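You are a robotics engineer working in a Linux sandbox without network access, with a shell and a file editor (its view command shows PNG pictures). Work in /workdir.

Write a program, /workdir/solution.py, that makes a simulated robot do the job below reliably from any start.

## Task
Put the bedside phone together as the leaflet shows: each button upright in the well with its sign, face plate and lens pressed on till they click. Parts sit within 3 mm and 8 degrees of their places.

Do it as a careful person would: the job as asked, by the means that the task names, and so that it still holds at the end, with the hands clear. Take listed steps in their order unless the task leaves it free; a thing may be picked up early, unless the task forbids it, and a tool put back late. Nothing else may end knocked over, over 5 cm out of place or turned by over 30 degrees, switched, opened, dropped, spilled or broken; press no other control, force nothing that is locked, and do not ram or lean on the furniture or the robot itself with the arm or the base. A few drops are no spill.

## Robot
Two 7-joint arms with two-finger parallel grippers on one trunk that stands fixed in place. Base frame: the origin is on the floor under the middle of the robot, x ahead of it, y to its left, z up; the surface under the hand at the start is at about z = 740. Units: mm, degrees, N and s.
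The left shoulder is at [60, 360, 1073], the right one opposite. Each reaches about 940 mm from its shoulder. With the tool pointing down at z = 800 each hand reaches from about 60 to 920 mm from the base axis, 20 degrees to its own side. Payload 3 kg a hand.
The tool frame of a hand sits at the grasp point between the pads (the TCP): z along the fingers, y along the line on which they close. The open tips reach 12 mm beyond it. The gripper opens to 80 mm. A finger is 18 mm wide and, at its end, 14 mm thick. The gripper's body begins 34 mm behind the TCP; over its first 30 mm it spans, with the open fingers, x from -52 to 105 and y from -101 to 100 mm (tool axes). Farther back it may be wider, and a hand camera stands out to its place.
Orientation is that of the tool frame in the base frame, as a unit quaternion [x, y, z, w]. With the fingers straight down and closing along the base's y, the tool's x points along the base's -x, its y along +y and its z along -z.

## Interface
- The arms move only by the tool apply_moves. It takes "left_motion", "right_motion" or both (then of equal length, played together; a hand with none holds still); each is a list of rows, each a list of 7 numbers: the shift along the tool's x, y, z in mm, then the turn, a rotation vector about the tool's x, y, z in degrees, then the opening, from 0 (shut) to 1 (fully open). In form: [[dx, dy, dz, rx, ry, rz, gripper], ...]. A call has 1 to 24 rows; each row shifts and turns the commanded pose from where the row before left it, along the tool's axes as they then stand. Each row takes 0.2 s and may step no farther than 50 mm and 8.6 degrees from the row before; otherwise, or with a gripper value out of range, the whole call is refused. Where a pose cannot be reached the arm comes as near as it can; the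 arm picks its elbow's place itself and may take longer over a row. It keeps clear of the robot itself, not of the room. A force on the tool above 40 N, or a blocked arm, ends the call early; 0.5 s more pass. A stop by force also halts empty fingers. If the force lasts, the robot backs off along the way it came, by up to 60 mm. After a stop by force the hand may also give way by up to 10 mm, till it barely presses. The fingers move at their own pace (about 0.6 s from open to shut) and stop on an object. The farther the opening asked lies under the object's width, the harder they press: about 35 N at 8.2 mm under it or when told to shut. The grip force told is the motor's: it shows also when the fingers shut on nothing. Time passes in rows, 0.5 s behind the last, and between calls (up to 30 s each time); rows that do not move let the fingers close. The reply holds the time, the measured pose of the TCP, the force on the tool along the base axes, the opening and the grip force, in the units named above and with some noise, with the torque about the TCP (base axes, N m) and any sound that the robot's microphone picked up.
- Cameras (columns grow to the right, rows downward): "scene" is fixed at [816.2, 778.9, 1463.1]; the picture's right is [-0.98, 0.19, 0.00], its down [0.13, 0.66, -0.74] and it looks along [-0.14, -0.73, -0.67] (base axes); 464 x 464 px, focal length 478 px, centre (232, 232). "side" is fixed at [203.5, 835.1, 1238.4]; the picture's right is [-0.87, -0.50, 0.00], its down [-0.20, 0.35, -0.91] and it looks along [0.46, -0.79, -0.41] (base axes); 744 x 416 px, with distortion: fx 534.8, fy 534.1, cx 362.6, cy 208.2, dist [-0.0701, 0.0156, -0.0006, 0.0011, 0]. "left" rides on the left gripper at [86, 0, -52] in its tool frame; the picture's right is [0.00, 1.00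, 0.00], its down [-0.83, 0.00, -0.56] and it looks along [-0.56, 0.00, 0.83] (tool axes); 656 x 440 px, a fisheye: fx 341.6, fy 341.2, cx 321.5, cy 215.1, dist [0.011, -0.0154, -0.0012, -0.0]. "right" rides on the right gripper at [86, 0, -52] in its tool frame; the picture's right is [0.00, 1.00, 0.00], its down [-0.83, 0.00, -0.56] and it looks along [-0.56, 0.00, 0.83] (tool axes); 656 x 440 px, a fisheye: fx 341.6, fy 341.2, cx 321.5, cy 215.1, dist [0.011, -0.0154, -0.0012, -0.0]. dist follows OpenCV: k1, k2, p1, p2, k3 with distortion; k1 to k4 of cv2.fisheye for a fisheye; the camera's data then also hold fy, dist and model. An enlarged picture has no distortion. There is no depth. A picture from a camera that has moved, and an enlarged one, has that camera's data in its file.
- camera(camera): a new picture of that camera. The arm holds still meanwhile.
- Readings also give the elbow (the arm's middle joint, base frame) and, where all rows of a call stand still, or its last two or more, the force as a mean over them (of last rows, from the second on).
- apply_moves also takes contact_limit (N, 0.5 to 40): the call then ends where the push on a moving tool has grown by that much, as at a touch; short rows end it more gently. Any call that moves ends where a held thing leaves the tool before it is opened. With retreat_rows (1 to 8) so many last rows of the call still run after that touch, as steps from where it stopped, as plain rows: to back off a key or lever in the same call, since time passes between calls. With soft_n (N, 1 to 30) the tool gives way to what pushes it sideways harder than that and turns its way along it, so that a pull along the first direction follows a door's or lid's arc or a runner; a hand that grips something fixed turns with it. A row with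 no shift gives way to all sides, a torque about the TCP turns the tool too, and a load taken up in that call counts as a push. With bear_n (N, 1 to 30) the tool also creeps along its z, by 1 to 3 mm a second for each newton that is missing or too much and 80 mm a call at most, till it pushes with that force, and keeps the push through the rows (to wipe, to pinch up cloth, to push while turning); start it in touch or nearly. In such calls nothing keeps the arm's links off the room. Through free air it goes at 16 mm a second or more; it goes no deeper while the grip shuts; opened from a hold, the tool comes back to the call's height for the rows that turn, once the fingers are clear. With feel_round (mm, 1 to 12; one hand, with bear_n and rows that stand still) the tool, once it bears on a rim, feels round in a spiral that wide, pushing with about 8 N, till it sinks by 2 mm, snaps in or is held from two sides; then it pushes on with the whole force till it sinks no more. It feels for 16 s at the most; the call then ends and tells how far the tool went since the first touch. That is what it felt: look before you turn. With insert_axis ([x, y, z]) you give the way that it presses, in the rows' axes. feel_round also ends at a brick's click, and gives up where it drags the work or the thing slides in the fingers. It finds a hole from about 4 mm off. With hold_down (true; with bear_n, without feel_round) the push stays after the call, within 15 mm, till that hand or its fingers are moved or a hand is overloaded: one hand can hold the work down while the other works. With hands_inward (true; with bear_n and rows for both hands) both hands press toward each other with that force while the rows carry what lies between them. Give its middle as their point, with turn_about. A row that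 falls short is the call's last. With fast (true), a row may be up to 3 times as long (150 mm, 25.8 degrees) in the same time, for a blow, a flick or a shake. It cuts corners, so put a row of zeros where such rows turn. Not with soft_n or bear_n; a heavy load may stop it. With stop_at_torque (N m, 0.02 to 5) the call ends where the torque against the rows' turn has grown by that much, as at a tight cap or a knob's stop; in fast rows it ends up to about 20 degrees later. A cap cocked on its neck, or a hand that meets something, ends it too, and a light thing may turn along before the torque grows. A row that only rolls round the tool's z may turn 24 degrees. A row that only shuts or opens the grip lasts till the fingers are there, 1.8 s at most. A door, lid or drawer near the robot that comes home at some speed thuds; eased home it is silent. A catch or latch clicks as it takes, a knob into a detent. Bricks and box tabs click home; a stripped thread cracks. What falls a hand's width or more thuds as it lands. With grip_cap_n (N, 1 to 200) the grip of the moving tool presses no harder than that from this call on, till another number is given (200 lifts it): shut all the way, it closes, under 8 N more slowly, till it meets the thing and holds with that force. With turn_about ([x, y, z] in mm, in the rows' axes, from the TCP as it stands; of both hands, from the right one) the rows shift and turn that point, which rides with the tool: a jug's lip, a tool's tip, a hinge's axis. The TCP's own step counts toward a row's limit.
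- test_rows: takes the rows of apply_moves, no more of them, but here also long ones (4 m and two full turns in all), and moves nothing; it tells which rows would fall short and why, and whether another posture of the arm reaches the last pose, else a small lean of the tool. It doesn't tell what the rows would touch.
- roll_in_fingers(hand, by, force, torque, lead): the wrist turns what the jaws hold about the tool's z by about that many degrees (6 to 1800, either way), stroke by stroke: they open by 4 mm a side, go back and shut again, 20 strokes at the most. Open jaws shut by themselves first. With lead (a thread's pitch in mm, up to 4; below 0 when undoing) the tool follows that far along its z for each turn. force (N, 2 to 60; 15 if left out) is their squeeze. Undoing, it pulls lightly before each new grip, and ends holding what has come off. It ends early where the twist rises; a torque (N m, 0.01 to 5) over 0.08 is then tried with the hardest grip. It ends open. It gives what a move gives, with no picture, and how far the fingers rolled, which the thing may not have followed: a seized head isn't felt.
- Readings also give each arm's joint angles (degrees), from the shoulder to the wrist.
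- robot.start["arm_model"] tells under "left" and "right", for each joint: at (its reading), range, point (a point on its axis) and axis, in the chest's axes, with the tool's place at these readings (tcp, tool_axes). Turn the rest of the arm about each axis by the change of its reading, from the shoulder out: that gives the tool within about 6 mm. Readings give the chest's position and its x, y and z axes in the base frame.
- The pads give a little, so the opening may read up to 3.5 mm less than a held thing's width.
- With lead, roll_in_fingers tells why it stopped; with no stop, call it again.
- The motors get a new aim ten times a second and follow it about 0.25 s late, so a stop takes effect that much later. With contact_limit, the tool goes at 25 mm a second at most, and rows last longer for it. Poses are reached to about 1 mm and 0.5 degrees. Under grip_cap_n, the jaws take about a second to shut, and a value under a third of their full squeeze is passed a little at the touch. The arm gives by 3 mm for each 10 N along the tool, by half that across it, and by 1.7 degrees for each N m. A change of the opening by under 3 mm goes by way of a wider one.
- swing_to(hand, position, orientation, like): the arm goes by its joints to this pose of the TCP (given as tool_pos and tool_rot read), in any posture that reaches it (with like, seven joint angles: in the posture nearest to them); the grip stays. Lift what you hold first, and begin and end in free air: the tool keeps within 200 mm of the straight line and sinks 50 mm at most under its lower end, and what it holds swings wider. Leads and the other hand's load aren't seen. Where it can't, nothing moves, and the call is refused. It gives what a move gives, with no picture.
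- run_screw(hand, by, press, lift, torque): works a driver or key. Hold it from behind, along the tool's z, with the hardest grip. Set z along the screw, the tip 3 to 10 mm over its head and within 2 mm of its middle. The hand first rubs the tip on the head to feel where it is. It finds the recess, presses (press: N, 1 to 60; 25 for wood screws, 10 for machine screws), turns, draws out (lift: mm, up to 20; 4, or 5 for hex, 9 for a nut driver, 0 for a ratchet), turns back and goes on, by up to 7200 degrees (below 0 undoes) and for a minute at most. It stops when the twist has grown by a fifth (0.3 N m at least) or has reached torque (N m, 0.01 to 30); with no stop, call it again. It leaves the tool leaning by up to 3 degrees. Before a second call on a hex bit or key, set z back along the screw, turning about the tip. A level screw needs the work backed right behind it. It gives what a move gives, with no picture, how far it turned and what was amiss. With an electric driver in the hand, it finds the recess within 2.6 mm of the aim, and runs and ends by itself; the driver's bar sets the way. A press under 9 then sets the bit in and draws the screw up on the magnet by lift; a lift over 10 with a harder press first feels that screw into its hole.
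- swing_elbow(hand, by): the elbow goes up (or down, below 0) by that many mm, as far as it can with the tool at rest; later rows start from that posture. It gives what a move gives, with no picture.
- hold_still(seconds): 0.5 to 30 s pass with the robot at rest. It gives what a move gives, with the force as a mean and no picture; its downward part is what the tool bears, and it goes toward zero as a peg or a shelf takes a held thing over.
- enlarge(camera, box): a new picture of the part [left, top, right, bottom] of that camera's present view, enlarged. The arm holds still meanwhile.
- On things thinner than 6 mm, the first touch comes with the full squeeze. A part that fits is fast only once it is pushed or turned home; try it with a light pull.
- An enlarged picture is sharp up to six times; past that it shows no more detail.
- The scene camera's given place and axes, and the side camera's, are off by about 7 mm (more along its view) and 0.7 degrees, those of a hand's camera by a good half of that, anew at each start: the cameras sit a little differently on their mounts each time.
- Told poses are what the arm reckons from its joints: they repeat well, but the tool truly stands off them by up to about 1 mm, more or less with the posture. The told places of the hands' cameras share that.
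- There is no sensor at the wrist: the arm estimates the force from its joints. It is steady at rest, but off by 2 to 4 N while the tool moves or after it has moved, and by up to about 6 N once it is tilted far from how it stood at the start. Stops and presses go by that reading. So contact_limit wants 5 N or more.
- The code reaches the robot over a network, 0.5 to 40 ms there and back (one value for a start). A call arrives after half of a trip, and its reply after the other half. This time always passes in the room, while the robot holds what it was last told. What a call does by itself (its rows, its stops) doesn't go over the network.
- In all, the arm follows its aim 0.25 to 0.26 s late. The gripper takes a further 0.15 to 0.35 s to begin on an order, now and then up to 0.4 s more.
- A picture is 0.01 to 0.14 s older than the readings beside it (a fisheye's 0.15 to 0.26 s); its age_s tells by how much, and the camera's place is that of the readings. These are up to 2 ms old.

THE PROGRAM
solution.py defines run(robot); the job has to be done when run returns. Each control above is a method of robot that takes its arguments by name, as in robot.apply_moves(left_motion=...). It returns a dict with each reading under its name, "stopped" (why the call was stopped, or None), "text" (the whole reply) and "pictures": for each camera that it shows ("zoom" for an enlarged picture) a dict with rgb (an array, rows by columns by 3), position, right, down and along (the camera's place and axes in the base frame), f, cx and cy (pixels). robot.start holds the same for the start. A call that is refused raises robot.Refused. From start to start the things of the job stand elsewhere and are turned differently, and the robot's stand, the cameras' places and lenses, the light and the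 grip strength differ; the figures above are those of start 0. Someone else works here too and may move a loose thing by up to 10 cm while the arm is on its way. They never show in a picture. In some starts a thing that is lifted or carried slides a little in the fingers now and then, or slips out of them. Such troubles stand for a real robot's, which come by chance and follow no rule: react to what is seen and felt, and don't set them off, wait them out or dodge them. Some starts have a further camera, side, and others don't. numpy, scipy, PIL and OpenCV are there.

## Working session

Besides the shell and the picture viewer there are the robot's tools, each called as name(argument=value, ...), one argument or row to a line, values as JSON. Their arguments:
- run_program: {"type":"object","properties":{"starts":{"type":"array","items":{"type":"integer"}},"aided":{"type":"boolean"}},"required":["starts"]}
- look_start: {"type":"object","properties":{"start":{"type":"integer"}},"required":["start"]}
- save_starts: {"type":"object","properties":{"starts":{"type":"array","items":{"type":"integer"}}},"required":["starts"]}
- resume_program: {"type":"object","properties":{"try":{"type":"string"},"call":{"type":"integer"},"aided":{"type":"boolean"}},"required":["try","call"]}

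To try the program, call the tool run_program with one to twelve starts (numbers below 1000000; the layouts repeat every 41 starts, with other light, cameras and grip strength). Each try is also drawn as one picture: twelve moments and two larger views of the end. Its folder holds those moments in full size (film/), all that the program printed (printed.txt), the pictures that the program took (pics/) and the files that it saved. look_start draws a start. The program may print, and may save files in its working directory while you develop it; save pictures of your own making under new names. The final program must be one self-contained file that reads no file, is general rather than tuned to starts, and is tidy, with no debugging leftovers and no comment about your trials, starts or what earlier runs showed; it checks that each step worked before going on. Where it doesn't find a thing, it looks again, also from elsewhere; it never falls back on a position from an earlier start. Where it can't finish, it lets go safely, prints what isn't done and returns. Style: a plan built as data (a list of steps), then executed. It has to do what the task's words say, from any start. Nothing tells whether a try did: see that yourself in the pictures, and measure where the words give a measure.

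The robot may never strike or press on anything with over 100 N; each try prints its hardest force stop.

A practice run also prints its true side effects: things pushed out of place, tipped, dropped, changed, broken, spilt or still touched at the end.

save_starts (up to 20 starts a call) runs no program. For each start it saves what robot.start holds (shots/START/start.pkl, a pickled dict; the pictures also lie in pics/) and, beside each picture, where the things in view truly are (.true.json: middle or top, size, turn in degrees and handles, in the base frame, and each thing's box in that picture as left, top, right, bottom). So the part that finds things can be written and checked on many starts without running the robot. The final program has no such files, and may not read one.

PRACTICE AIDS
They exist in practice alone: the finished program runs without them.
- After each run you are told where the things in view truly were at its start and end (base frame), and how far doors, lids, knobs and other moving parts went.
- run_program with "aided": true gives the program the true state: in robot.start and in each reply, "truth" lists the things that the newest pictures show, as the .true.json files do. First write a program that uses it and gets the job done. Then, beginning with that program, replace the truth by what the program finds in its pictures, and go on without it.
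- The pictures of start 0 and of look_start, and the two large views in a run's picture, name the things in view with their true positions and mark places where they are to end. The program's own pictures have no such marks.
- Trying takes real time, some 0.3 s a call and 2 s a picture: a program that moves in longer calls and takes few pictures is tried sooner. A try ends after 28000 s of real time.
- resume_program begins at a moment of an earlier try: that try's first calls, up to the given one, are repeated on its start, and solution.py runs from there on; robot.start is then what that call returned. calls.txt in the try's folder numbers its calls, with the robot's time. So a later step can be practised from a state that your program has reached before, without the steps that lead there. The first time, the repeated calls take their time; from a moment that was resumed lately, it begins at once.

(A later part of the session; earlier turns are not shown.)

```bash
cd /workdir; cat src/30_views.py src/35_finding.py src/37_spotting.py
```

```text
# ---------------------------------------------------------------- pictures

class View:
    """A hand camera's picture, with the pose of the camera corrected for its mount."""

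    def __init__(self, picture, mount=np.zeros(7)):
        self.rgb = np.asarray(picture["rgb"], np.float32)
        self.told_focal = np.array([picture["f"], picture.get("fy", picture["f"])], float)
        self.centre = np.array([picture["cx"], picture["cy"]], float)
        self.fisheye = picture["dist"] if picture.get("model") == "fisheye" else None
        axes = np.column_stack([picture["right"], picture["down"], picture["along"]])
        self.told = frame(picture["position"])
        self.told[:3, :3] = Rotation.from_matrix(axes).as_matrix()
        self.tones = cv2.GaussianBlur(16 * np.sqrt(self.rgb + 8), (0, 0), 1.0)
        self.set_mount(mount)

    def set_mount(self, mount):
        """mount: the camera's shift and turn off its told pose, and the error of its focal length in per cent."""
        self.pose = self.told @ nudge(mount)
        self.focal = self.told_focal * (1 + mount[6] / 100)
        self.eye = self.pose[:3, 3]

    def project(self, points):
        local = (np.asarray(points, float) - self.eye) @ self.pose[:3, :3]
        if self.fisheye is None:
            return local[..., :2] / np.maximum(local[..., 2:], 1e-3) * self.focal + self.centre
        radius = norm(local[..., :2], axis=-1, keepdims=True) + 1e-9
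        angle = np.minimum(np.arctan2(radius, local[..., 2:]), 1.5)
        bent = angle * np.polyval([*self.fisheye[::-1], 1], angle ** 2)
        return local[..., :2] / radius * bent * self.focal + self.centre

    def shows(self, points, border=4):
        pixels = self.project(points)
        return ((pixels > border) & (pixels < np.array(self.rgb.shape[1::-1]) - 1 - border)).all(-1)

    def slide(self, points, z):
        """The points moved along their lines of sight to a height."""
        return self.eye + (points - self.eye) * (z - self.eye[2]) / (points[..., 2:] - self.eye[2])

    def colours(self, points):
        return sample(self.rgb, self.project(points))


def sample(image, pixels):
    """The image at a table of pixel positions."""
    pixels = np.asarray(pixels, np.float32)
    table = pixels.reshape(len(pixels), -1, 2)
    values = cv2.remap(image, table, None, cv2.INTER_LINEAR, borderMode=cv2.BORDER_REPLICATE)
    return values.reshape(pixels.shape[:-1] + image.shape[2:])


def grid(length, width, pitch, z=0.0):
    """Points of a level rectangle, laid out as seen from above with x upward."""
    xs, ys = (pitch * ((round(side / pitch) - 1) / 2 - np.arange(round(side / pitch))) for side in (length, width))
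    return np.stack(np.broadcast_arrays(xs[:, None], ys[None, :], z), -1)


class EdgeScan:
    """How strongly a picture changes across each expected edge, within a reach (mm) to both sides."""

    def __init__(self, view, shape, pose, reach, screens=()):
        self.view = view
        self.points, tangents = shape.outline(pose, view, screens)
        self.count = len(self.points)
        if not self.count:
            return
        world = carry(pose, self.points)
        self.pixels = view.project(world)
        along = view.project(world + tangents @ pose[:3, :3].T) - self.pixels
        self.across = unit(along[:, ::-1] * (1, -1))
        self.scale = np.median(view.focal[0] / norm(world - view.eye, axis=1))
        pitch = max(0.75, reach * self.scale / 30)
        steps = int(np.ceil(reach * self.scale / pitch)) + 3
        offsets = np.arange(-steps, steps + 1) * pitch
        lines = self.pixels[:, None] + offsets[None, :, None] * self.across[:, None]
        tones = np.mean([sample(view.tones, lines + side * shape.spacing * along[:, None])
                         for side in np.linspace(-0.45, 0.45, 7)], axis=0)
        slope = norm(ndimage.gaussian_filter1d(tones, 1.0, axis=1, order=1), axis=2)
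        grain = max(np.percentile(slope, 30), 0.1)
        before, here, after = slope[:, :-2], slope[:, 1:-1], slope[:, 2:]
        crest = (here >= before) & (here > after)
        fine = np.where(crest, (before - after) / (2 * (before - 2 * here + after) - 1e-9), 0)
        self.offsets = (offsets[1:-1] + fine * pitch) / self.scale
        self.strength = crest * here ** 2 / (here ** 2 + min(4 * grain, 4.0) ** 2)
        self.strength *= (here / (ndimage.maximum_filter1d(here, 9, axis=1) + 1e-9)) ** 2

    def shift(self, pose):
        """How far (mm) a pose puts each point across its edge."""
        return ((self.view.project(carry(pose, self.points)) - self.pixels) * self.across).sum(1) / self.scale

    def match(self, pose, blur):
        """For each point: the offset of the picture's edge near it, and the trust in that."""
        blur = max(blur, 0.7 / self.scale)
        weights = self.strength * np.exp(-0.5 * ((self.offsets - self.shift(pose)[:, None]) / blur) ** 2)
        favour = weights ** 2 + 1e-12
        return (favour * self.offsets).sum(1) / favour.sum(1), weights.max(1)


class Found(NamedTuple):
    pose: np.ndarray
    share: float


FLAT = (50, 50, 0, 0, 0, 50)
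INDEPENDENT_EDGES = 14


def fit(view, shape, pose, freedom=FLAT, reach=2.0, screens=(), expected=None, pivot=None, others=()):
    """Moves a shape onto its edges in a view and any others. Returns the pose and the share of edges that were met.

    freedom: how far it may plausibly be from the expected pose, along (mm) and about (degrees) the axes of
    the pivot, a frame on the shape.
    """
    freedom = np.array(freedom, float)
    free = np.flatnonzero(freedom)
    pivot = frame(shape.middle) if pivot is None else pivot
    home, back = inv((pose if expected is None else expected) @ pivot), inv(pivot)
    probes = [pivot @ nudge(0.01 * np.eye(6)[axis]) @ back for axis in free]
    for span, blurs in ((2 * reach, np.geomspace(reach / 2, 0.25, 9)), (1.0, (0.25, 0.2, 0.15, 0.12))):
        scans = [EdgeScan(each, shape, pose, span, screens) for each in (view, *others)]
        if min(scan.count for scan in scans) < 10:
            return Found(pose, 0.0)
        for blur in blurs:
            stiffness = np.diag(freedom[free] ** -2)
            pull = -stiffness @ step_of(home @ pose @ pivot)[free]
            for scan in scans:
                now = scan.shift(pose)
                target, trust = scan.match(pose, blur)
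                slopes = np.column_stack([(scan.shift(pose @ probe) - now) / 0.01 for probe in probes])
                weighted = slopes.T * trust / (trust.sum() + 1) * INDEPENDENT_EDGES / (0.2 + blur / 2) ** 2
                stiffness += weighted @ slopes
                pull += weighted @ (target - now)
            step = np.zeros(6)
            step[free] = np.linalg.solve(stiffness, pull)
            pose = pose @ pivot @ nudge(step) @ back
    return Found(pose, np.mean([scan.match(pose, 0.25)[1].mean() for scan in scans]))


def best(fits):
    return max(fits, key=lambda found: found.share, default=Found(None, 0.0))


# ---------------------------------------------------------------- finding things

def edge_maps(view, scale, pitch):
    """For eight directions: how clearly an edge runs across it near each pixel of a reduced picture."""
    zoom = min(1.0, 2.0 / (scale * pitch))
    tones = cv2.resize(view.tones, None, fx=zoom, fy=zoom, interpolation=cv2.INTER_AREA)
    du, dv = (cv2.Sobel(tones, cv2.CV_32F, *order, scale=1 / 8) for order in ((1, 0), (0, 1)))
    slopes = np.array([norm(du * np.cos(a) + dv * np.sin(a), axis=2) for a in np.arange(8) * np.pi / 8])
    slopes = np.clip(slopes - 1.5 * np.roll(slopes, 4, axis=0), 0, None)
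    return ndimage.maximum_filter(slopes / (slopes + 2.5), (1, 2, 2)), zoom


def search(view, shape, poses, radius, pitch=1.0, keep=3, screens=(), freedom=FLAT):
    """Tries the poses at level shifts within a radius, and returns fits of the likeliest."""
    scale = view.focal[0] / norm(carry(poses[0], shape.middle) - view.eye)
    maps, zoom = edge_maps(view, scale, pitch)
    shifts = grid(2 * radius + pitch, 2 * radius + pitch, pitch).reshape(-1, 3)
    trials = []
    for pose in poses:
        points, tangents = shape.outline(pose, view, screens)
        if len(points) < 20:
            continue
        skip = 1 + len(points) // 250
        world, tangents = carry(pose, points[::skip]), tangents[::skip] @ pose[:3, :3].T
        along = view.project(world + tangents) - view.project(world)
        bins = np.round(np.arctan2(along[:, 0], -along[:, 1]) * 8 / np.pi).astype(int) % 8
        pixels = (view.project(world + shifts[:, None]) * zoom).astype(int).clip(0, np.array(maps.shape[:0:-1]) - 1)
        scores = maps[bins, pixels[..., 1], pixels[..., 0]].mean(1)
        trials.append((scores.max(), shifted(pose, *shifts[scores.argmax()])))
    trials.sort(key=lambda trial: -trial[0])
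    return [fit(view, shape, pose, freedom, 1.5 * pitch, screens) for _, pose in trials[:keep]]


def blobs(mask, points, least, most):
    """The points of each patch of a mask whose area (mm2) lies between two bounds."""
    labels, count = ndimage.label(mask)
    areas = np.bincount(labels.ravel(), minlength=count + 1) * norm(points[0, 0] - points[0, 1]) ** 2
    return [points[labels == label] for label in range(1, count + 1) if least <= areas[label] <= most]


def box_of(points):
    """The pose (x along the longer side), length and width of the rectangle round level points."""
    middle, (length, width), angle = cv2.minAreaRect(points[:, :2].astype(np.float32))
    return frame((*middle, points[0, 2]), angle + 90 * (width > length)), max(length, width), min(length, width)


def spot_base(view, table):
    """Rough poses of dark squares of the base's size, the likeliest first."""
    points = grid(900, 1300, 4, table + DECK) + (750, 0, 0)
    red = np.log(view.colours(points)[..., 0] + 5)
    seen = view.shows(points)
    found = []
    for darker in (0.5, 0.8):
        dark = ndimage.binary_closing(seen & (red < np.percentile(red[seen], 70) - darker), iterations=2)
        for patch in blobs(ndimage.binary_opening(dark, np.ones((25, 25))), points, 25000, 70000):
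            pose, length, width = box_of(patch)
            found.append((abs(length - 220) + abs(width - 210), frame((*pose[:2, 3], table), wrap(heading(pose), 90))))
    return [pose for _, pose in sorted(found, key=lambda item: item[0])]


LOOSE = (10, 10, 10, 2, 2, 5)


def find_base(view, rough, radius, turns=(-4, -2, 0, 2, 4)):
    found = best(search(view, BASE, [rough @ frame(yaw=turn) for turn in turns], radius, 2.5, keep=1))
    return fit(view, BASE, fit(view, BASE, found.pose, LOOSE, 4.0).pose, LOOSE, 1.5) if found.share else found


def calibrate(sightings, landmarks=()):
    """The camera's mount and the base's pose that agree best with what the camera saw.

    sightings: (view, fitted pose of the base); landmarks: (view, shape, fitted pose, known pose).
    """
    seen = [(view, BASE, pose, None) for view, pose in sightings] + list(landmarks)
    scans = [EdgeScan(view, shape, pose, 1.0) for view, shape, pose, _ in seen]
    matches = [(*scan.match(pose, 0.25), known) for scan, (_, _, pose, known) in zip(scans, seen)]
    level = frame(sightings[0][1][:3, 3], heading(sightings[0][1]))
    spread = np.array([5, 5, 5, 0.5, 0.5, 0.5, 1, 30, 30, 30, 0.1, 0.1, 5])

    def errors(unknown):
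        misses = []
        for scan, (target, trust, known) in zip(scans, matches):
            scan.view.set_mount(unknown[:7])
            misses.append((scan.shift(level @ nudge(unknown[7:]) if known is None else known) - target) * trust)
        return np.concatenate(misses + [10 * unknown / spread])

    solved = least_squares(errors, np.zeros(13), method="lm").x
    return solved[:7], level @ frame(solved[7:10], solved[12])


WOOD = np.array([200.0, 163.0, 112.0])
HUES = {"red": 2, "orange": 27, "yellow": 45, "green": 130, "blue": 218}


def paints_of(colours):
    """The name of the paint of each colour in a table."""
    hue, saturation, _ = cv2.split(cv2.cvtColor(colours.astype(np.float32), cv2.COLOR_RGB2HSV))
    nearest = np.abs(wrap(hue[..., None] - list(HUES.values()))).argmin(-1)
    return np.where(saturation > 0.36, np.array(list(HUES))[nearest], "grey")


def peaks(values, least, window):
    """The cells of a map's peaks, the highest first."""
    cells = np.argwhere((values > least) & (values == ndimage.maximum_filter(values, window)))
    return sorted(map(tuple, cells), key=lambda cell: -values[cell])


def smooth_over(values, known, spread):
    """The known cells of a map, blurred and spread over the others."""
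    weights = np.where(known, 1, 1e-4).astype(np.float32)
    values = np.where(known[..., None], values, np.median(values[known], axis=0)) * weights[..., None]
    return cv2.GaussianBlur(values, (0, 0), spread) / cv2.GaussianBlur(weights, (0, 0), spread)[..., None]


class TableMap:
    """A view laid out as a map: where the table is bare, and which paint covers it elsewhere."""

    PITCH, HEIGHT = 1.5, 12.0

    def __init__(self, view, middle, radius, screens):
        self.points = grid(2 * radius, 2 * radius, self.PITCH, self.HEIGHT) + middle
        self.eye, self.ground = view.eye, view.slide(self.points, middle[2])
        self.seen = view.shows(self.points)
        for shape, pose, margin in screens:
            self.seen &= ~shape.hides(pose, self.ground.reshape(-1, 3), self.eye, margin).reshape(self.seen.shape)
        colours = cv2.GaussianBlur(view.colours(self.points), (0, 0), 0.8)
        logs, warmth = np.log(colours + 8), (colours[..., 0] - colours[..., 2]) * self.seen
        change = logs - np.median(logs[warmth >= np.percentile(warmth, 85)], axis=0)
        self.shade, green, blue = np.moveaxis(change, 2, 0)
        tinted = self.seen & (self.shade - green < 0.12)
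        wood = tinted & (np.abs(self.shade - blue) < 0.22)
        for spread in (30, 15):
            change = logs - smooth_over(logs, wood & tinted, spread)
            red, green, blue = np.moveaxis(change, 2, 0)
            pale = blue - red > 0.15
            warm = ndimage.binary_closing((red - green > 0.3) | (red - blue + red.clip(None, 0.15) > 0.35))
            wood = ~ndimage.binary_dilation(pale | warm, iterations=2)
        covered = pale | warm | ~self.seen
        self.bare = self.seen & wood
        self.table = ndimage.binary_fill_holes(self.bare & (self.shade > -0.9))
        self.things = self.seen & covered & ~ndimage.grey_opening(covered, 47, mode="constant", cval=1)
        self.paints = paints_of(np.exp(change) * WOOD)
        self.paints[pale & ~warm] = "grey"
        self.pale = self.seen & pale

    def marks(self, layer, points):
        """Which points lie on cells that are set in one of the map's layers."""
        cells = np.round((self.points[0, 0] - points)[:, :2] / self.PITCH).astype(int)
        return np.pad(layer, (0, 1))[tuple(cells.clip(-1, len(layer)).T)]

    def strangers(self, bodies):
        """Points on the things that are none of the bodies."""
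        cells = ndimage.binary_opening(self.things & self.pale, iterations=3)[::3, ::3]
        points, ground = self.points[::3, ::3][cells], self.ground[::3, ::3][cells]
        return points[~np.any([shape.hides(pose, ground, self.eye, 8) for shape, pose in bodies], axis=0)]

    def spots(self):
        """(point, radius, length of its patch) for each place where a small part may lie."""
        patches, _ = ndimage.label(ndimage.binary_opening(self.things, iterations=2))
        found = []
        for paint in np.unique(self.paints[self.things]):
            depth = ndimage.distance_transform_edt((patches > 0) & (self.paints == paint)) * self.PITCH
            depth = ndimage.gaussian_filter(depth, 1.5) * (patches > 0)
            while depth.max() > 3:
                cell = np.unravel_index(depth.argmax(), depth.shape)
                box, length, _ = box_of(self.points[patches == patches[cell]])
                found.append((box[:3, 3] if length < 48 else self.points[cell], depth.max(), length))
                depth[(norm(self.points - self.points[cell], axis=2) < 21) | (patches == patches[cell]) & (length < 48)] = 0
        return found

    def slabs(self, shape, dark):
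        """Rough poses of pale or dark rectangles of a large part's size that stand out from what is round them."""
        feature = (self.shade / -1.5).clip(0, 1) * (self.seen & ~self.bare) if dark else self.things & self.pale
        feature = cv2.blur(feature.astype(np.float32), (3, 3))[::3, ::3]
        patch, yaws = grid(238.5, 238.5, 3 * self.PITCH), range(0, 180, 6)
        scores = []
        for yaw in yaws:
            beyond = (np.abs(carry(frame(yaw=-yaw), patch)) - shape.size / 2)[..., :2].max(-1)
            inside, margin = beyond < -3, (beyond > 0) & (beyond < 12)
            scores.append(cv2.filter2D(feature, -1, inside / inside.sum() - margin / margin.sum(),
                                       borderType=cv2.BORDER_CONSTANT))
        return [frame(self.points[::3, ::3][cell], yaws[np.argmax(scores, axis=0)[cell]])
                for cell in peaks(np.max(scores, axis=0), 0.25, 25)[:2]]


def spots_on_base(view, base, paint, bodies):
    """Points over the base that show a paint or, for grey, something pale that is none of the bodies."""
    deck = carry(base, grid(*BASE.size[:2] - 4, 1.5, DECK))
    colours = view.colours(deck)
    light = colours.max(-1) / np.percentile(colours.max(-1), 30)
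    mask = (paints_of(colours) == paint) & (light > (1.7 if paint == "grey" else 1))
    for shape, pose in bodies if paint == "grey" else ():
        mask &= ~shape.hides(pose, deck.reshape(-1, 3), view.eye, 1.5).reshape(mask.shape)
    density = ndimage.gaussian_filter(ndimage.binary_opening(mask).astype(float), 5)
    return [view.slide(deck[cell], base[2, 3] + DECK + 12) for cell in peaks(density, 0.1, 15)[:3]]
```

```bash
cd /workdir; cat src/38_reading.py src/40_arm.py
```

```text
SIGNS = "123456789*0#"
SIGN_PITCH = 0.6
SIGN_ART = """
.................. .................. .................. .................. .................. ..................
.................. ......+####....... ......+####....... .........###...... .....#######...... .......####+......
.................. .....+######...... .....+######...... ........+###...... .....###++++...... ......######......
.......++++....... .....##+..##+..... .....##+..##+..... .......+####...... .....##........... .....+##..+#......
......+###+....... .....++...##+..... ..........##+..... .......##+##...... .....##........... .....##+..........
.....#####+....... .........+##+..... .........+##...... ......+#+.##...... .....######+...... .....##++#+.......
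.....#+.##+....... .........###...... .......+###....... .....+#+..##...... .....#######+..... .....#######......
........##+....... .......+###....... ........++##...... .....##...##...... .....++...###..... .....##+..###.....
........##+....... ......+##+........ ..........+#+..... ....+##+++##+..... ..........+##..... .....##...+##.....
........##+....... .....+##+......... .....++...+##..... ....+########+.... .....++...+##..... .....##+..+##.....
........##+....... .....###.......... .....##+..+#+..... .........+##...... ....+##+.+##+..... .....+##..##+.....
........##+....... ....+########..... .....+######...... ..........##...... .....#######...... ......######......
........##+....... ....+#######+..... .......++++....... ..........#+...... ......+###+....... .......+##+.......
........##+....... .................. .................. .................. .................. ..................
.....+++###++..... .......++....+.... .................. .....+............ ....+............. ..................
....+########+.... ...+#..#+#+.#+++.. ...+++.++...#+.... ....#+++++.++++... ....++++.#.++..... ..#..#+#+.+.#+++..
.....+++++++++.... ...+++.#+#.++..... ...+..++++..#..... ...++.+++#+#+++... .....++##..++..... ..#++#+##.+++..#..
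.................. ..+##+.#.++++..... ...+..+++...#++... ...++.+#+#.++++... .....++#++.++..... ..++++++.##++..#..
.................. ..+..++#+++.++#... ...+++.++++.+..... ....++++++.++++... ...#++++.#++#++... ..++++.+.+#.++++..
.................. .................. .................. .................. .................. ..................
.................. .................. .................. .................. .................. ..................
.....#######+..... ......+####+...... ......+###+....... .................. ......+####....... ..................
.....########..... .....+##+###...... .....+######...... .................. ......######...... ..................
..........##+..... .....##+..##+..... .....##+..##+..... .........+........ .....##+..##+..... .......++...#.....
.........+##...... .....##+..##+..... .....##...##+..... ........+#........ .....##...+#+..... .......#+..+#.....
.........##....... .....+##++##...... .....##...###..... ........+#........ .....##...+##..... .......#...##.....
........##+....... ......+####+...... .....##+.+###..... ....+...+#...++... .....##...+##..... ......+#+..#+.....
........##........ .....+##++##+..... .....+#######..... ...+##..+#..##+... .....##...+##..... ....+#########....
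.......##+........ .....##...+##..... .......++.+#+..... .....##+##+##+.... .....##...+##..... .....+##+++#+.....
.......##+........ .....##...+##..... ..........##+..... ......+####+...... .....##+..##+..... ......#+..+#......
......+##......... .....##+..###..... .....##+.+##...... .......####+...... .....+##.+##...... ......#...#+......
......+##......... .....+######...... .....+#####+...... .....+######+..... ......#####+...... ....+##+++##+.....
......+##......... .......+#++....... ......+###+....... ...+##+.+#.+##+... .......+##+....... ....#########+....
.................. .................. .................. ...++...+#...++... .................. .....#+..+#.......
.................. ...+++............ .................. ........+#........ .................. .....#+..+#.......
..#+++++++++++++.. ...+#+++.++++.+... +.#++++++.++++++#+ ........+#........ +#+#.#++++#+++#+#. .....#...#+.......
..#+++..+#+#.+++.. ....+.++.++.+.+... #+#++..#+..##..++. ........++........ #..++#++++#+++#.++ .....+...+........
..+..+++++.+.+++.. ....+.++.++.+++... +#+##.+#+..++..+.. .................. ++.++#++.++..+#+#. ..................
.......#.......... ....+..+++..+#.... +#.++.+.++.++.+#++ .................. .+++.+...+#++++.+. ..................
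.................. .................. .................. .................. .................. ..................
"""
SIGN_INK = np.array([[".+#".index(dot) for dot in word] for word in SIGN_ART.split()],
                    np.float32).reshape(2, 20, 6, 18).swapaxes(1, 2).reshape(12, 20, 18)


def read_sign(view, pose):
    """The sign on a key, or None if it isn't clear, and the key's pose turned so that the sign is upright."""
    face = view.colours(carry(pose, grid(13.2, 12.0, SIGN_PITCH / 3, KEY.handle[2]))).mean(-1)
    face = cv2.GaussianBlur(-face, (0, 0), 0.8)
    scores = []
    for sign, ink in zip(SIGNS, SIGN_INK):
        ink = cv2.resize(ink, None, fx=3, fy=3)
        scores.append(max((cv2.matchTemplate(face, np.rot90(ink, turn // 90), cv2.TM_CCOEFF_NORMED).max(), sign, turn)
                          for turn in (0, 180)))
    (second, *_), (first, sign, turn) = sorted(scores)[-2:]
    clear = first > 0.7 and 1 - first < 0.75 * (1 - second)
    return (sign, pose @ frame(yaw=turn)) if clear else (None, pose)


def paint_shares(view, shape, pose):
    """For each paint, how much of a part it covers."""
    points = np.stack([shape.middle + scale * (shape.points[::3] - shape.middle) for scale in (0.5, 0.7, 0.85)])
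    colours = view.colours(carry(pose, points))
    paints = np.where(colours.max(-1) > 0.4 * np.median(view.rgb[::8, ::8].max(-1)), paints_of(colours), "grey")
    return {paint: np.mean(paints == paint) for paint in HUES}


def name_of(view, kind, pose):
    """Which part a fitted shape is, or None if that isn't clear, and its pose."""
    shares = paint_shares(view, kind.shape, pose)
    if kind is KEY:
        paint = max(("red", "green", "blue"), key=shares.get)
        return (paint, pose) if shares[paint] > 0.3 else read_sign(view, pose)
    if kind in (CAP, PEG) and shares["orange"] + shares["yellow"] < 0.25:
        return None, pose
    return {CAP: "lens", PEG: "plunger", DISC: "sounder", SHEET: "face plate", RECEIVER: "handset"}[kind], pose


def small_part_at(view, point, table, screens):
    """The kind of small part that best fits what stands on the table at a point, and that fit."""
    fits = {}
    for kind in (KEY, CAP, DISC, PEG):
        poses = [frame((*point[:2], table), yaw) for yaw in np.arange(0, kind.period, 7.5)]
        fits[kind] = best(search(view, kind.shape, poses, 12, screens=screens))
        if fits[KEY].share > 0.6:
            break
    return max(fits.items(), key=lambda item: item[1].share)


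def large_part_at(view, shape, rough, screens):
    """The fits of a large part near a rough pose, one for each way round."""
    turns = range(-12, 13, 3)
    return [best(search(view, shape, [rough @ frame(yaw=end + turn) for turn in turns], 24, 2, 1, screens))
            for end in (0, 180)]


TUMBLED = (20, 20, 10, 30, 30, 30)


def tumbles(kind, point):
    """Poses of a part with its middle at a point, turned every way."""
    return [frame(point, yaw, tilt) @ frame(yaw=spin) @ frame(-kind.shape.middle)
            for tilt in range(0, 181, 18) for spin in range(0, kind.period, 15)
            for yaw in np.linspace(0, 360, max(1, round(22 * np.sin(np.radians(tilt)))), endpoint=False)]


def landings(part, table):
    """Poses in which a large part may have come down under its trail: on the base, or leaning on it."""
    return [frame((*pose[:2, 3], table + DECK), heading(pose) + turn, pitch, roll)
            for pose in part.trail for turn in range(-12, 13, 4) for pitch in (-12, 0, 12) for roll in (-20, 0, 20)]


def locate(first, second, shape, poses, radius, screens):
    """The fit to two views of a shape that may lie anyhow, at about the height of the poses."""
    def agreement(pose):
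        scan = EdgeScan(second, shape, pose, 2.0, screens)
        return scan.count and scan.match(pose, 0.8)[1].mean()

    fits = []
    rough = search(first, shape, poses, radius, 2.0, 40, screens, TUMBLED)
    for pose, _ in sorted(rough, key=lambda found: -found.share)[:12]:
        ray = unit(carry(pose, shape.middle) - first.eye)
        pose = max((shifted(pose, *depth * ray) for depth in range(-24, 25, 2)), key=agreement)
        fits.append(fit(first, shape, pose, TUMBLED, 2.0, screens, others=[second]))
    return best(fits)


# ---------------------------------------------------------------- the arms
# A hand's pose is its tool frame turned over: z points up the fingers, x away from the camera.

TURN_OVER = np.diag([-1.0, 1.0, -1.0, 1.0])
UPPER_ARM, FOREARM, FOREARM_BEND = 326.6, 392.8, 12.1
EASY_SPAN = 705.0
WRIST_OFFSET, HAND_LENGTH = 88.0, 207.0
ROLL_MIDDLE, ROLL_RANGE = 45.0, 164.0
FULL_OPENING = 80.0
TIP = 12.2
MAX_ROWS = 24
HAND_BODY = Shape([Solid(ring(46, 202, 0, 34), ring(62, 206, 0, 125)), block(26, 70, 0, 58, 102, x=41),
                   Solid(ring(8, 30, 0, 44, -96), ring(40, 30, 0, 60, -92), ring(40, 30, 0, 85, -92)),
                   block(110, 110, 0, 110, 300)], spacing=8.0)
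PADS = Shape([Solid(*(ring(width, thick, 0, z, 0, side * (FULL_OPENING + thick) / 2)
                      for width, thick, z in ((11.2, 9, -TIP), (17.5, 9, -9.1), (17.5, 8.6, 5.8))))
              for side in (-1, 1)], spacing=0.25)


@functools.lru_cache(maxsize=None)
def fingers(opening):
    solids = []
    for side in (-1, 1):
        y = side * (opening / 2 + 7)
        solids.append(block(18, 14, 0, -TIP, 7, y=y))
        solids.append(Solid(ring(18, 9, 0, 7, 0, y + 5 * side), ring(22, 14, 0, 34, 0, y + 16 * side)))
    return Shape(solids, spacing=3.0)


HAND_POINTS = np.vstack([HAND_BODY.points[::3], fingers(80).corners])


class Arm:
    """One arm with its gripper and hand camera."""

    def __init__(self, robot, name):
        self.robot, self.name, self.reply = robot, name, robot.start
        self.side = 1 if name == "left" else -1
        self.shoulder = np.add(robot.start["chest position"], robot.start["arm_model"][name]["point"][0])
        self.aim, self.grip = self.pose, FULL_OPENING
        self.mount = np.zeros(7)
        self.finder = View(robot.start["pictures"][name])
        self.camera = inv(self.pose) @ self.finder.told
        self.base, self.parked = None, False
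        self.clicked = False
        self.trail = []

    @property
    def pose(self):
        tool = frame(self.reply[self.name + "_tool_pos"])
        tool[:3, :3] = Rotation.from_quat(self.reply[self.name + "_tool_rot"]).as_matrix()
        return tool @ TURN_OVER

    @property
    def opening(self):
        return self.reply[self.name + "_opening"]

    @property
    def screen(self):
        return fingers(round(self.opening)), self.pose, 1.0

    @property
    def twisted(self):
        """Whether the shoulder has turned over, which leaves its joints little room."""
        return np.abs(self.reply[self.name + "_joint angles"])[[0, 2]].max() > 95

    def untwist(self):
        """Swings the arm back into its usual posture, high over the table's edge. Returns whether that worked."""
        home = frame((540, self.side * 400, 1020))
        self.move((shifted(self.aim, x=-40, z=max(0, 950 - self.aim[2, 3])), 30), (home, 44))
        with contextlib.suppress(Setback):
            self.reply = self.ask("swing_to", hand=self.name, position=home[:3, 3].tolist(), orientation=[0, 1, 0, 0],
                                  like=[0, 0, 0, 130, 0, 55, 0])
            self.aim = self.pose
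        LOG("untwist", self.twisted)
        return not self.twisted

    def stretch(self, pose):
        """The shoulder as seen from the wrist: in the hand's axes, how far across them, and how far in all."""
        back = (self.shoulder - pose[:3, 3]) @ pose[:3, :3] - HAND_LENGTH * UP
        out = norm(back[:2]) - WRIST_OFFSET
        return back, out, np.hypot(out, back[2])

    def strain(self, pose):
        """0 for a comfortable pose, more near the arm's limits, infinite beyond them."""
        back, out, span = self.stretch(pose)
        if not 250 < span < UPPER_ARM + FOREARM:
            return np.inf
        corner = np.arccos((FOREARM ** 2 + span ** 2 - UPPER_ARM ** 2) / (2 * FOREARM * span))
        bend = np.degrees(np.arctan2(out, back[2]) - corner) - FOREARM_BEND
        roll = wrap(np.degrees(np.arctan2(-back[1], -back[0])) - self.side * ROLL_MIDDLE)
        sway = np.degrees(np.arcsin(abs(unit(np.cross(pose[:3, 3] - self.shoulder, pose[:3, 2]))[2])))
        room = np.array([(UPPER_ARM + FOREARM - 2 - span) / 30, (bend - 5) / 20,
                         (ROLL_RANGE - 10 - sway / 2 - abs(roll)) / 15, (50 - sway) / 40])
        return np.inf if room.min() < 0 else (np.clip(1 - room, 0, 1) ** 2).sum()

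    def angles(self, pose):
        """Yaw, pitch and roll of a pose, the yaw unwound to where the wrist can turn."""
        angles = Rotation.from_matrix(pose[:3, :3]).as_euler("ZYX", degrees=True)
        away = pose[:3, 3] - self.shoulder
        middle = np.degrees(np.arctan2(away[1], away[0])) - self.side * ROLL_MIDDLE
        return np.r_[middle + wrap(angles[0] - middle), angles[1:]]

    def way(self, start, end, stride, turn=8.0):
        """Poses from start to end, a stride (mm) and a turn (degrees) apart, drawn in where the arm is too short."""
        first, last = (np.r_[pose[:3, 3], self.angles(pose)] for pose in (start, end))
        count = int(np.ceil(max(1, norm((last - first)[:3]) / stride, norm((last - first)[3:]) / turn)))
        poses = [frame(stop[:3], *stop[3:]) for stop in np.linspace(first, last, count + 1)[1:]]
        longest = max(EASY_SPAN, self.stretch(start)[2], self.stretch(end)[2]) + 0.5
        for pose in poses:
            while (excess := self.stretch(pose)[2] - longest) > 0.01:
                pose[:3, 3] += excess * unit((self.shoulder - pose[:3, 3]) * (1, 1, 0))
        if max(norm((b - a)[:3, 3]) for a, b in zip([start] + poses, poses)) > 1.1 * stride:
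            return self.way(start, end, stride, turn * 0.7)
        return poses

    def ask(self, control, **arguments):
        """Uses one of the robot's controls and listens for a click."""
        try:
            reply = getattr(self.robot, control)(**arguments)
        except self.robot.Refused as refusal:
            raise Setback(str(refusal)) from refusal
        self.clicked |= any(sound in str(reply.get("heard")) for sound in ("snap", "click"))
        return reply

    def move(self, *legs, rest=2, **options):
        """Goes through legs, each a pose and a stride per row. Returns why it stopped early, or None."""
        poses = [self.aim]
        for pose, stride in legs:
            poses += [] if np.allclose(pose, poses[-1]) else self.way(poses[-1], pose, stride)
        poses += [poses[-1]] * rest
        for first in range(0, len(poses) - 1, MAX_ROWS):
            piece = poses[first:first + MAX_ROWS + 1]
            rows = [[*step_of(TURN_OVER @ inv(a) @ b @ TURN_OVER).round(4).tolist(), self.grip / FULL_OPENING]
                    for a, b in zip(piece, piece[1:])]
            self.reply = self.ask("apply_moves", **{self.name + "_motion": rows}, **options)
            self.aim = piece[-1]
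            if self.reply["stopped"]:
                break
        self.trail = poses[:np.argmin([norm(step_of(inv(pose) @ self.pose)) for pose in poses])] + [self.pose]
        miss = step_of(inv(self.aim) @ self.pose)
        lost = self.reply["stopped"] or norm(miss[:3]) > 4
        self.aim = self.aim @ nudge(miss if lost else miss / 2)
        return self.reply["stopped"]

        self.grip = min(opening, FULL_OPENING)
        self.move(rest=3)

    def picture(self):
        return View(self.ask("camera", camera=self.name)["pictures"][self.name], self.mount)

    def close_up(self, points):
        """An enlarged picture that takes in the points as far as the camera sees them."""
        self.finder.told = self.pose @ self.camera
        self.finder.set_mount(self.mount)
        size = np.array(self.finder.rgb.shape[1::-1])
        pixels = np.clip(self.finder.project(points), 0, size)
        half = np.maximum(np.ptp(pixels, axis=0) / 2, 40)
        middle = np.clip((pixels.min(0) + pixels.max(0)) / 2, half, size - half)
        box = np.r_[middle - half, middle + half].round().astype(int).tolist()
        return View(self.ask("enlarge", camera=self.name, box=box)["pictures"]["zoom"], self.mount)

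    def viewpoint(self, target, distance, slant=10.0, yaw=0.0):
        """A pose that looks at the target at a slant from upright, or from as near to there as the arm reaches."""
        forward = carry(frame(yaw=yaw), (1, 0, 0))
        eye = target + distance * (np.cos(np.radians(slant)) * UP - np.sin(np.radians(slant)) * forward)
        outward = unit((target - self.shoulder) * (1, 1, 0))
        for shift in sorted(range(-400, 200, 20), key=abs):
            sight = target - eye - shift * outward
            pitch = np.clip(25 - np.degrees(np.arctan2(sight @ forward, -sight[2])), -25, 35)
            pose = frame(eye + shift * outward, yaw, pitch) @ frame(-self.camera[:3, 3])
            if self.strain(pose) < 0.5:
                return pose
        return None


def around(point, radius):
    """Points that span a ball."""
    return point + radius * np.vstack([np.eye(3), -np.eye(3), unit(ring(2, 2, 0, 0))])
```

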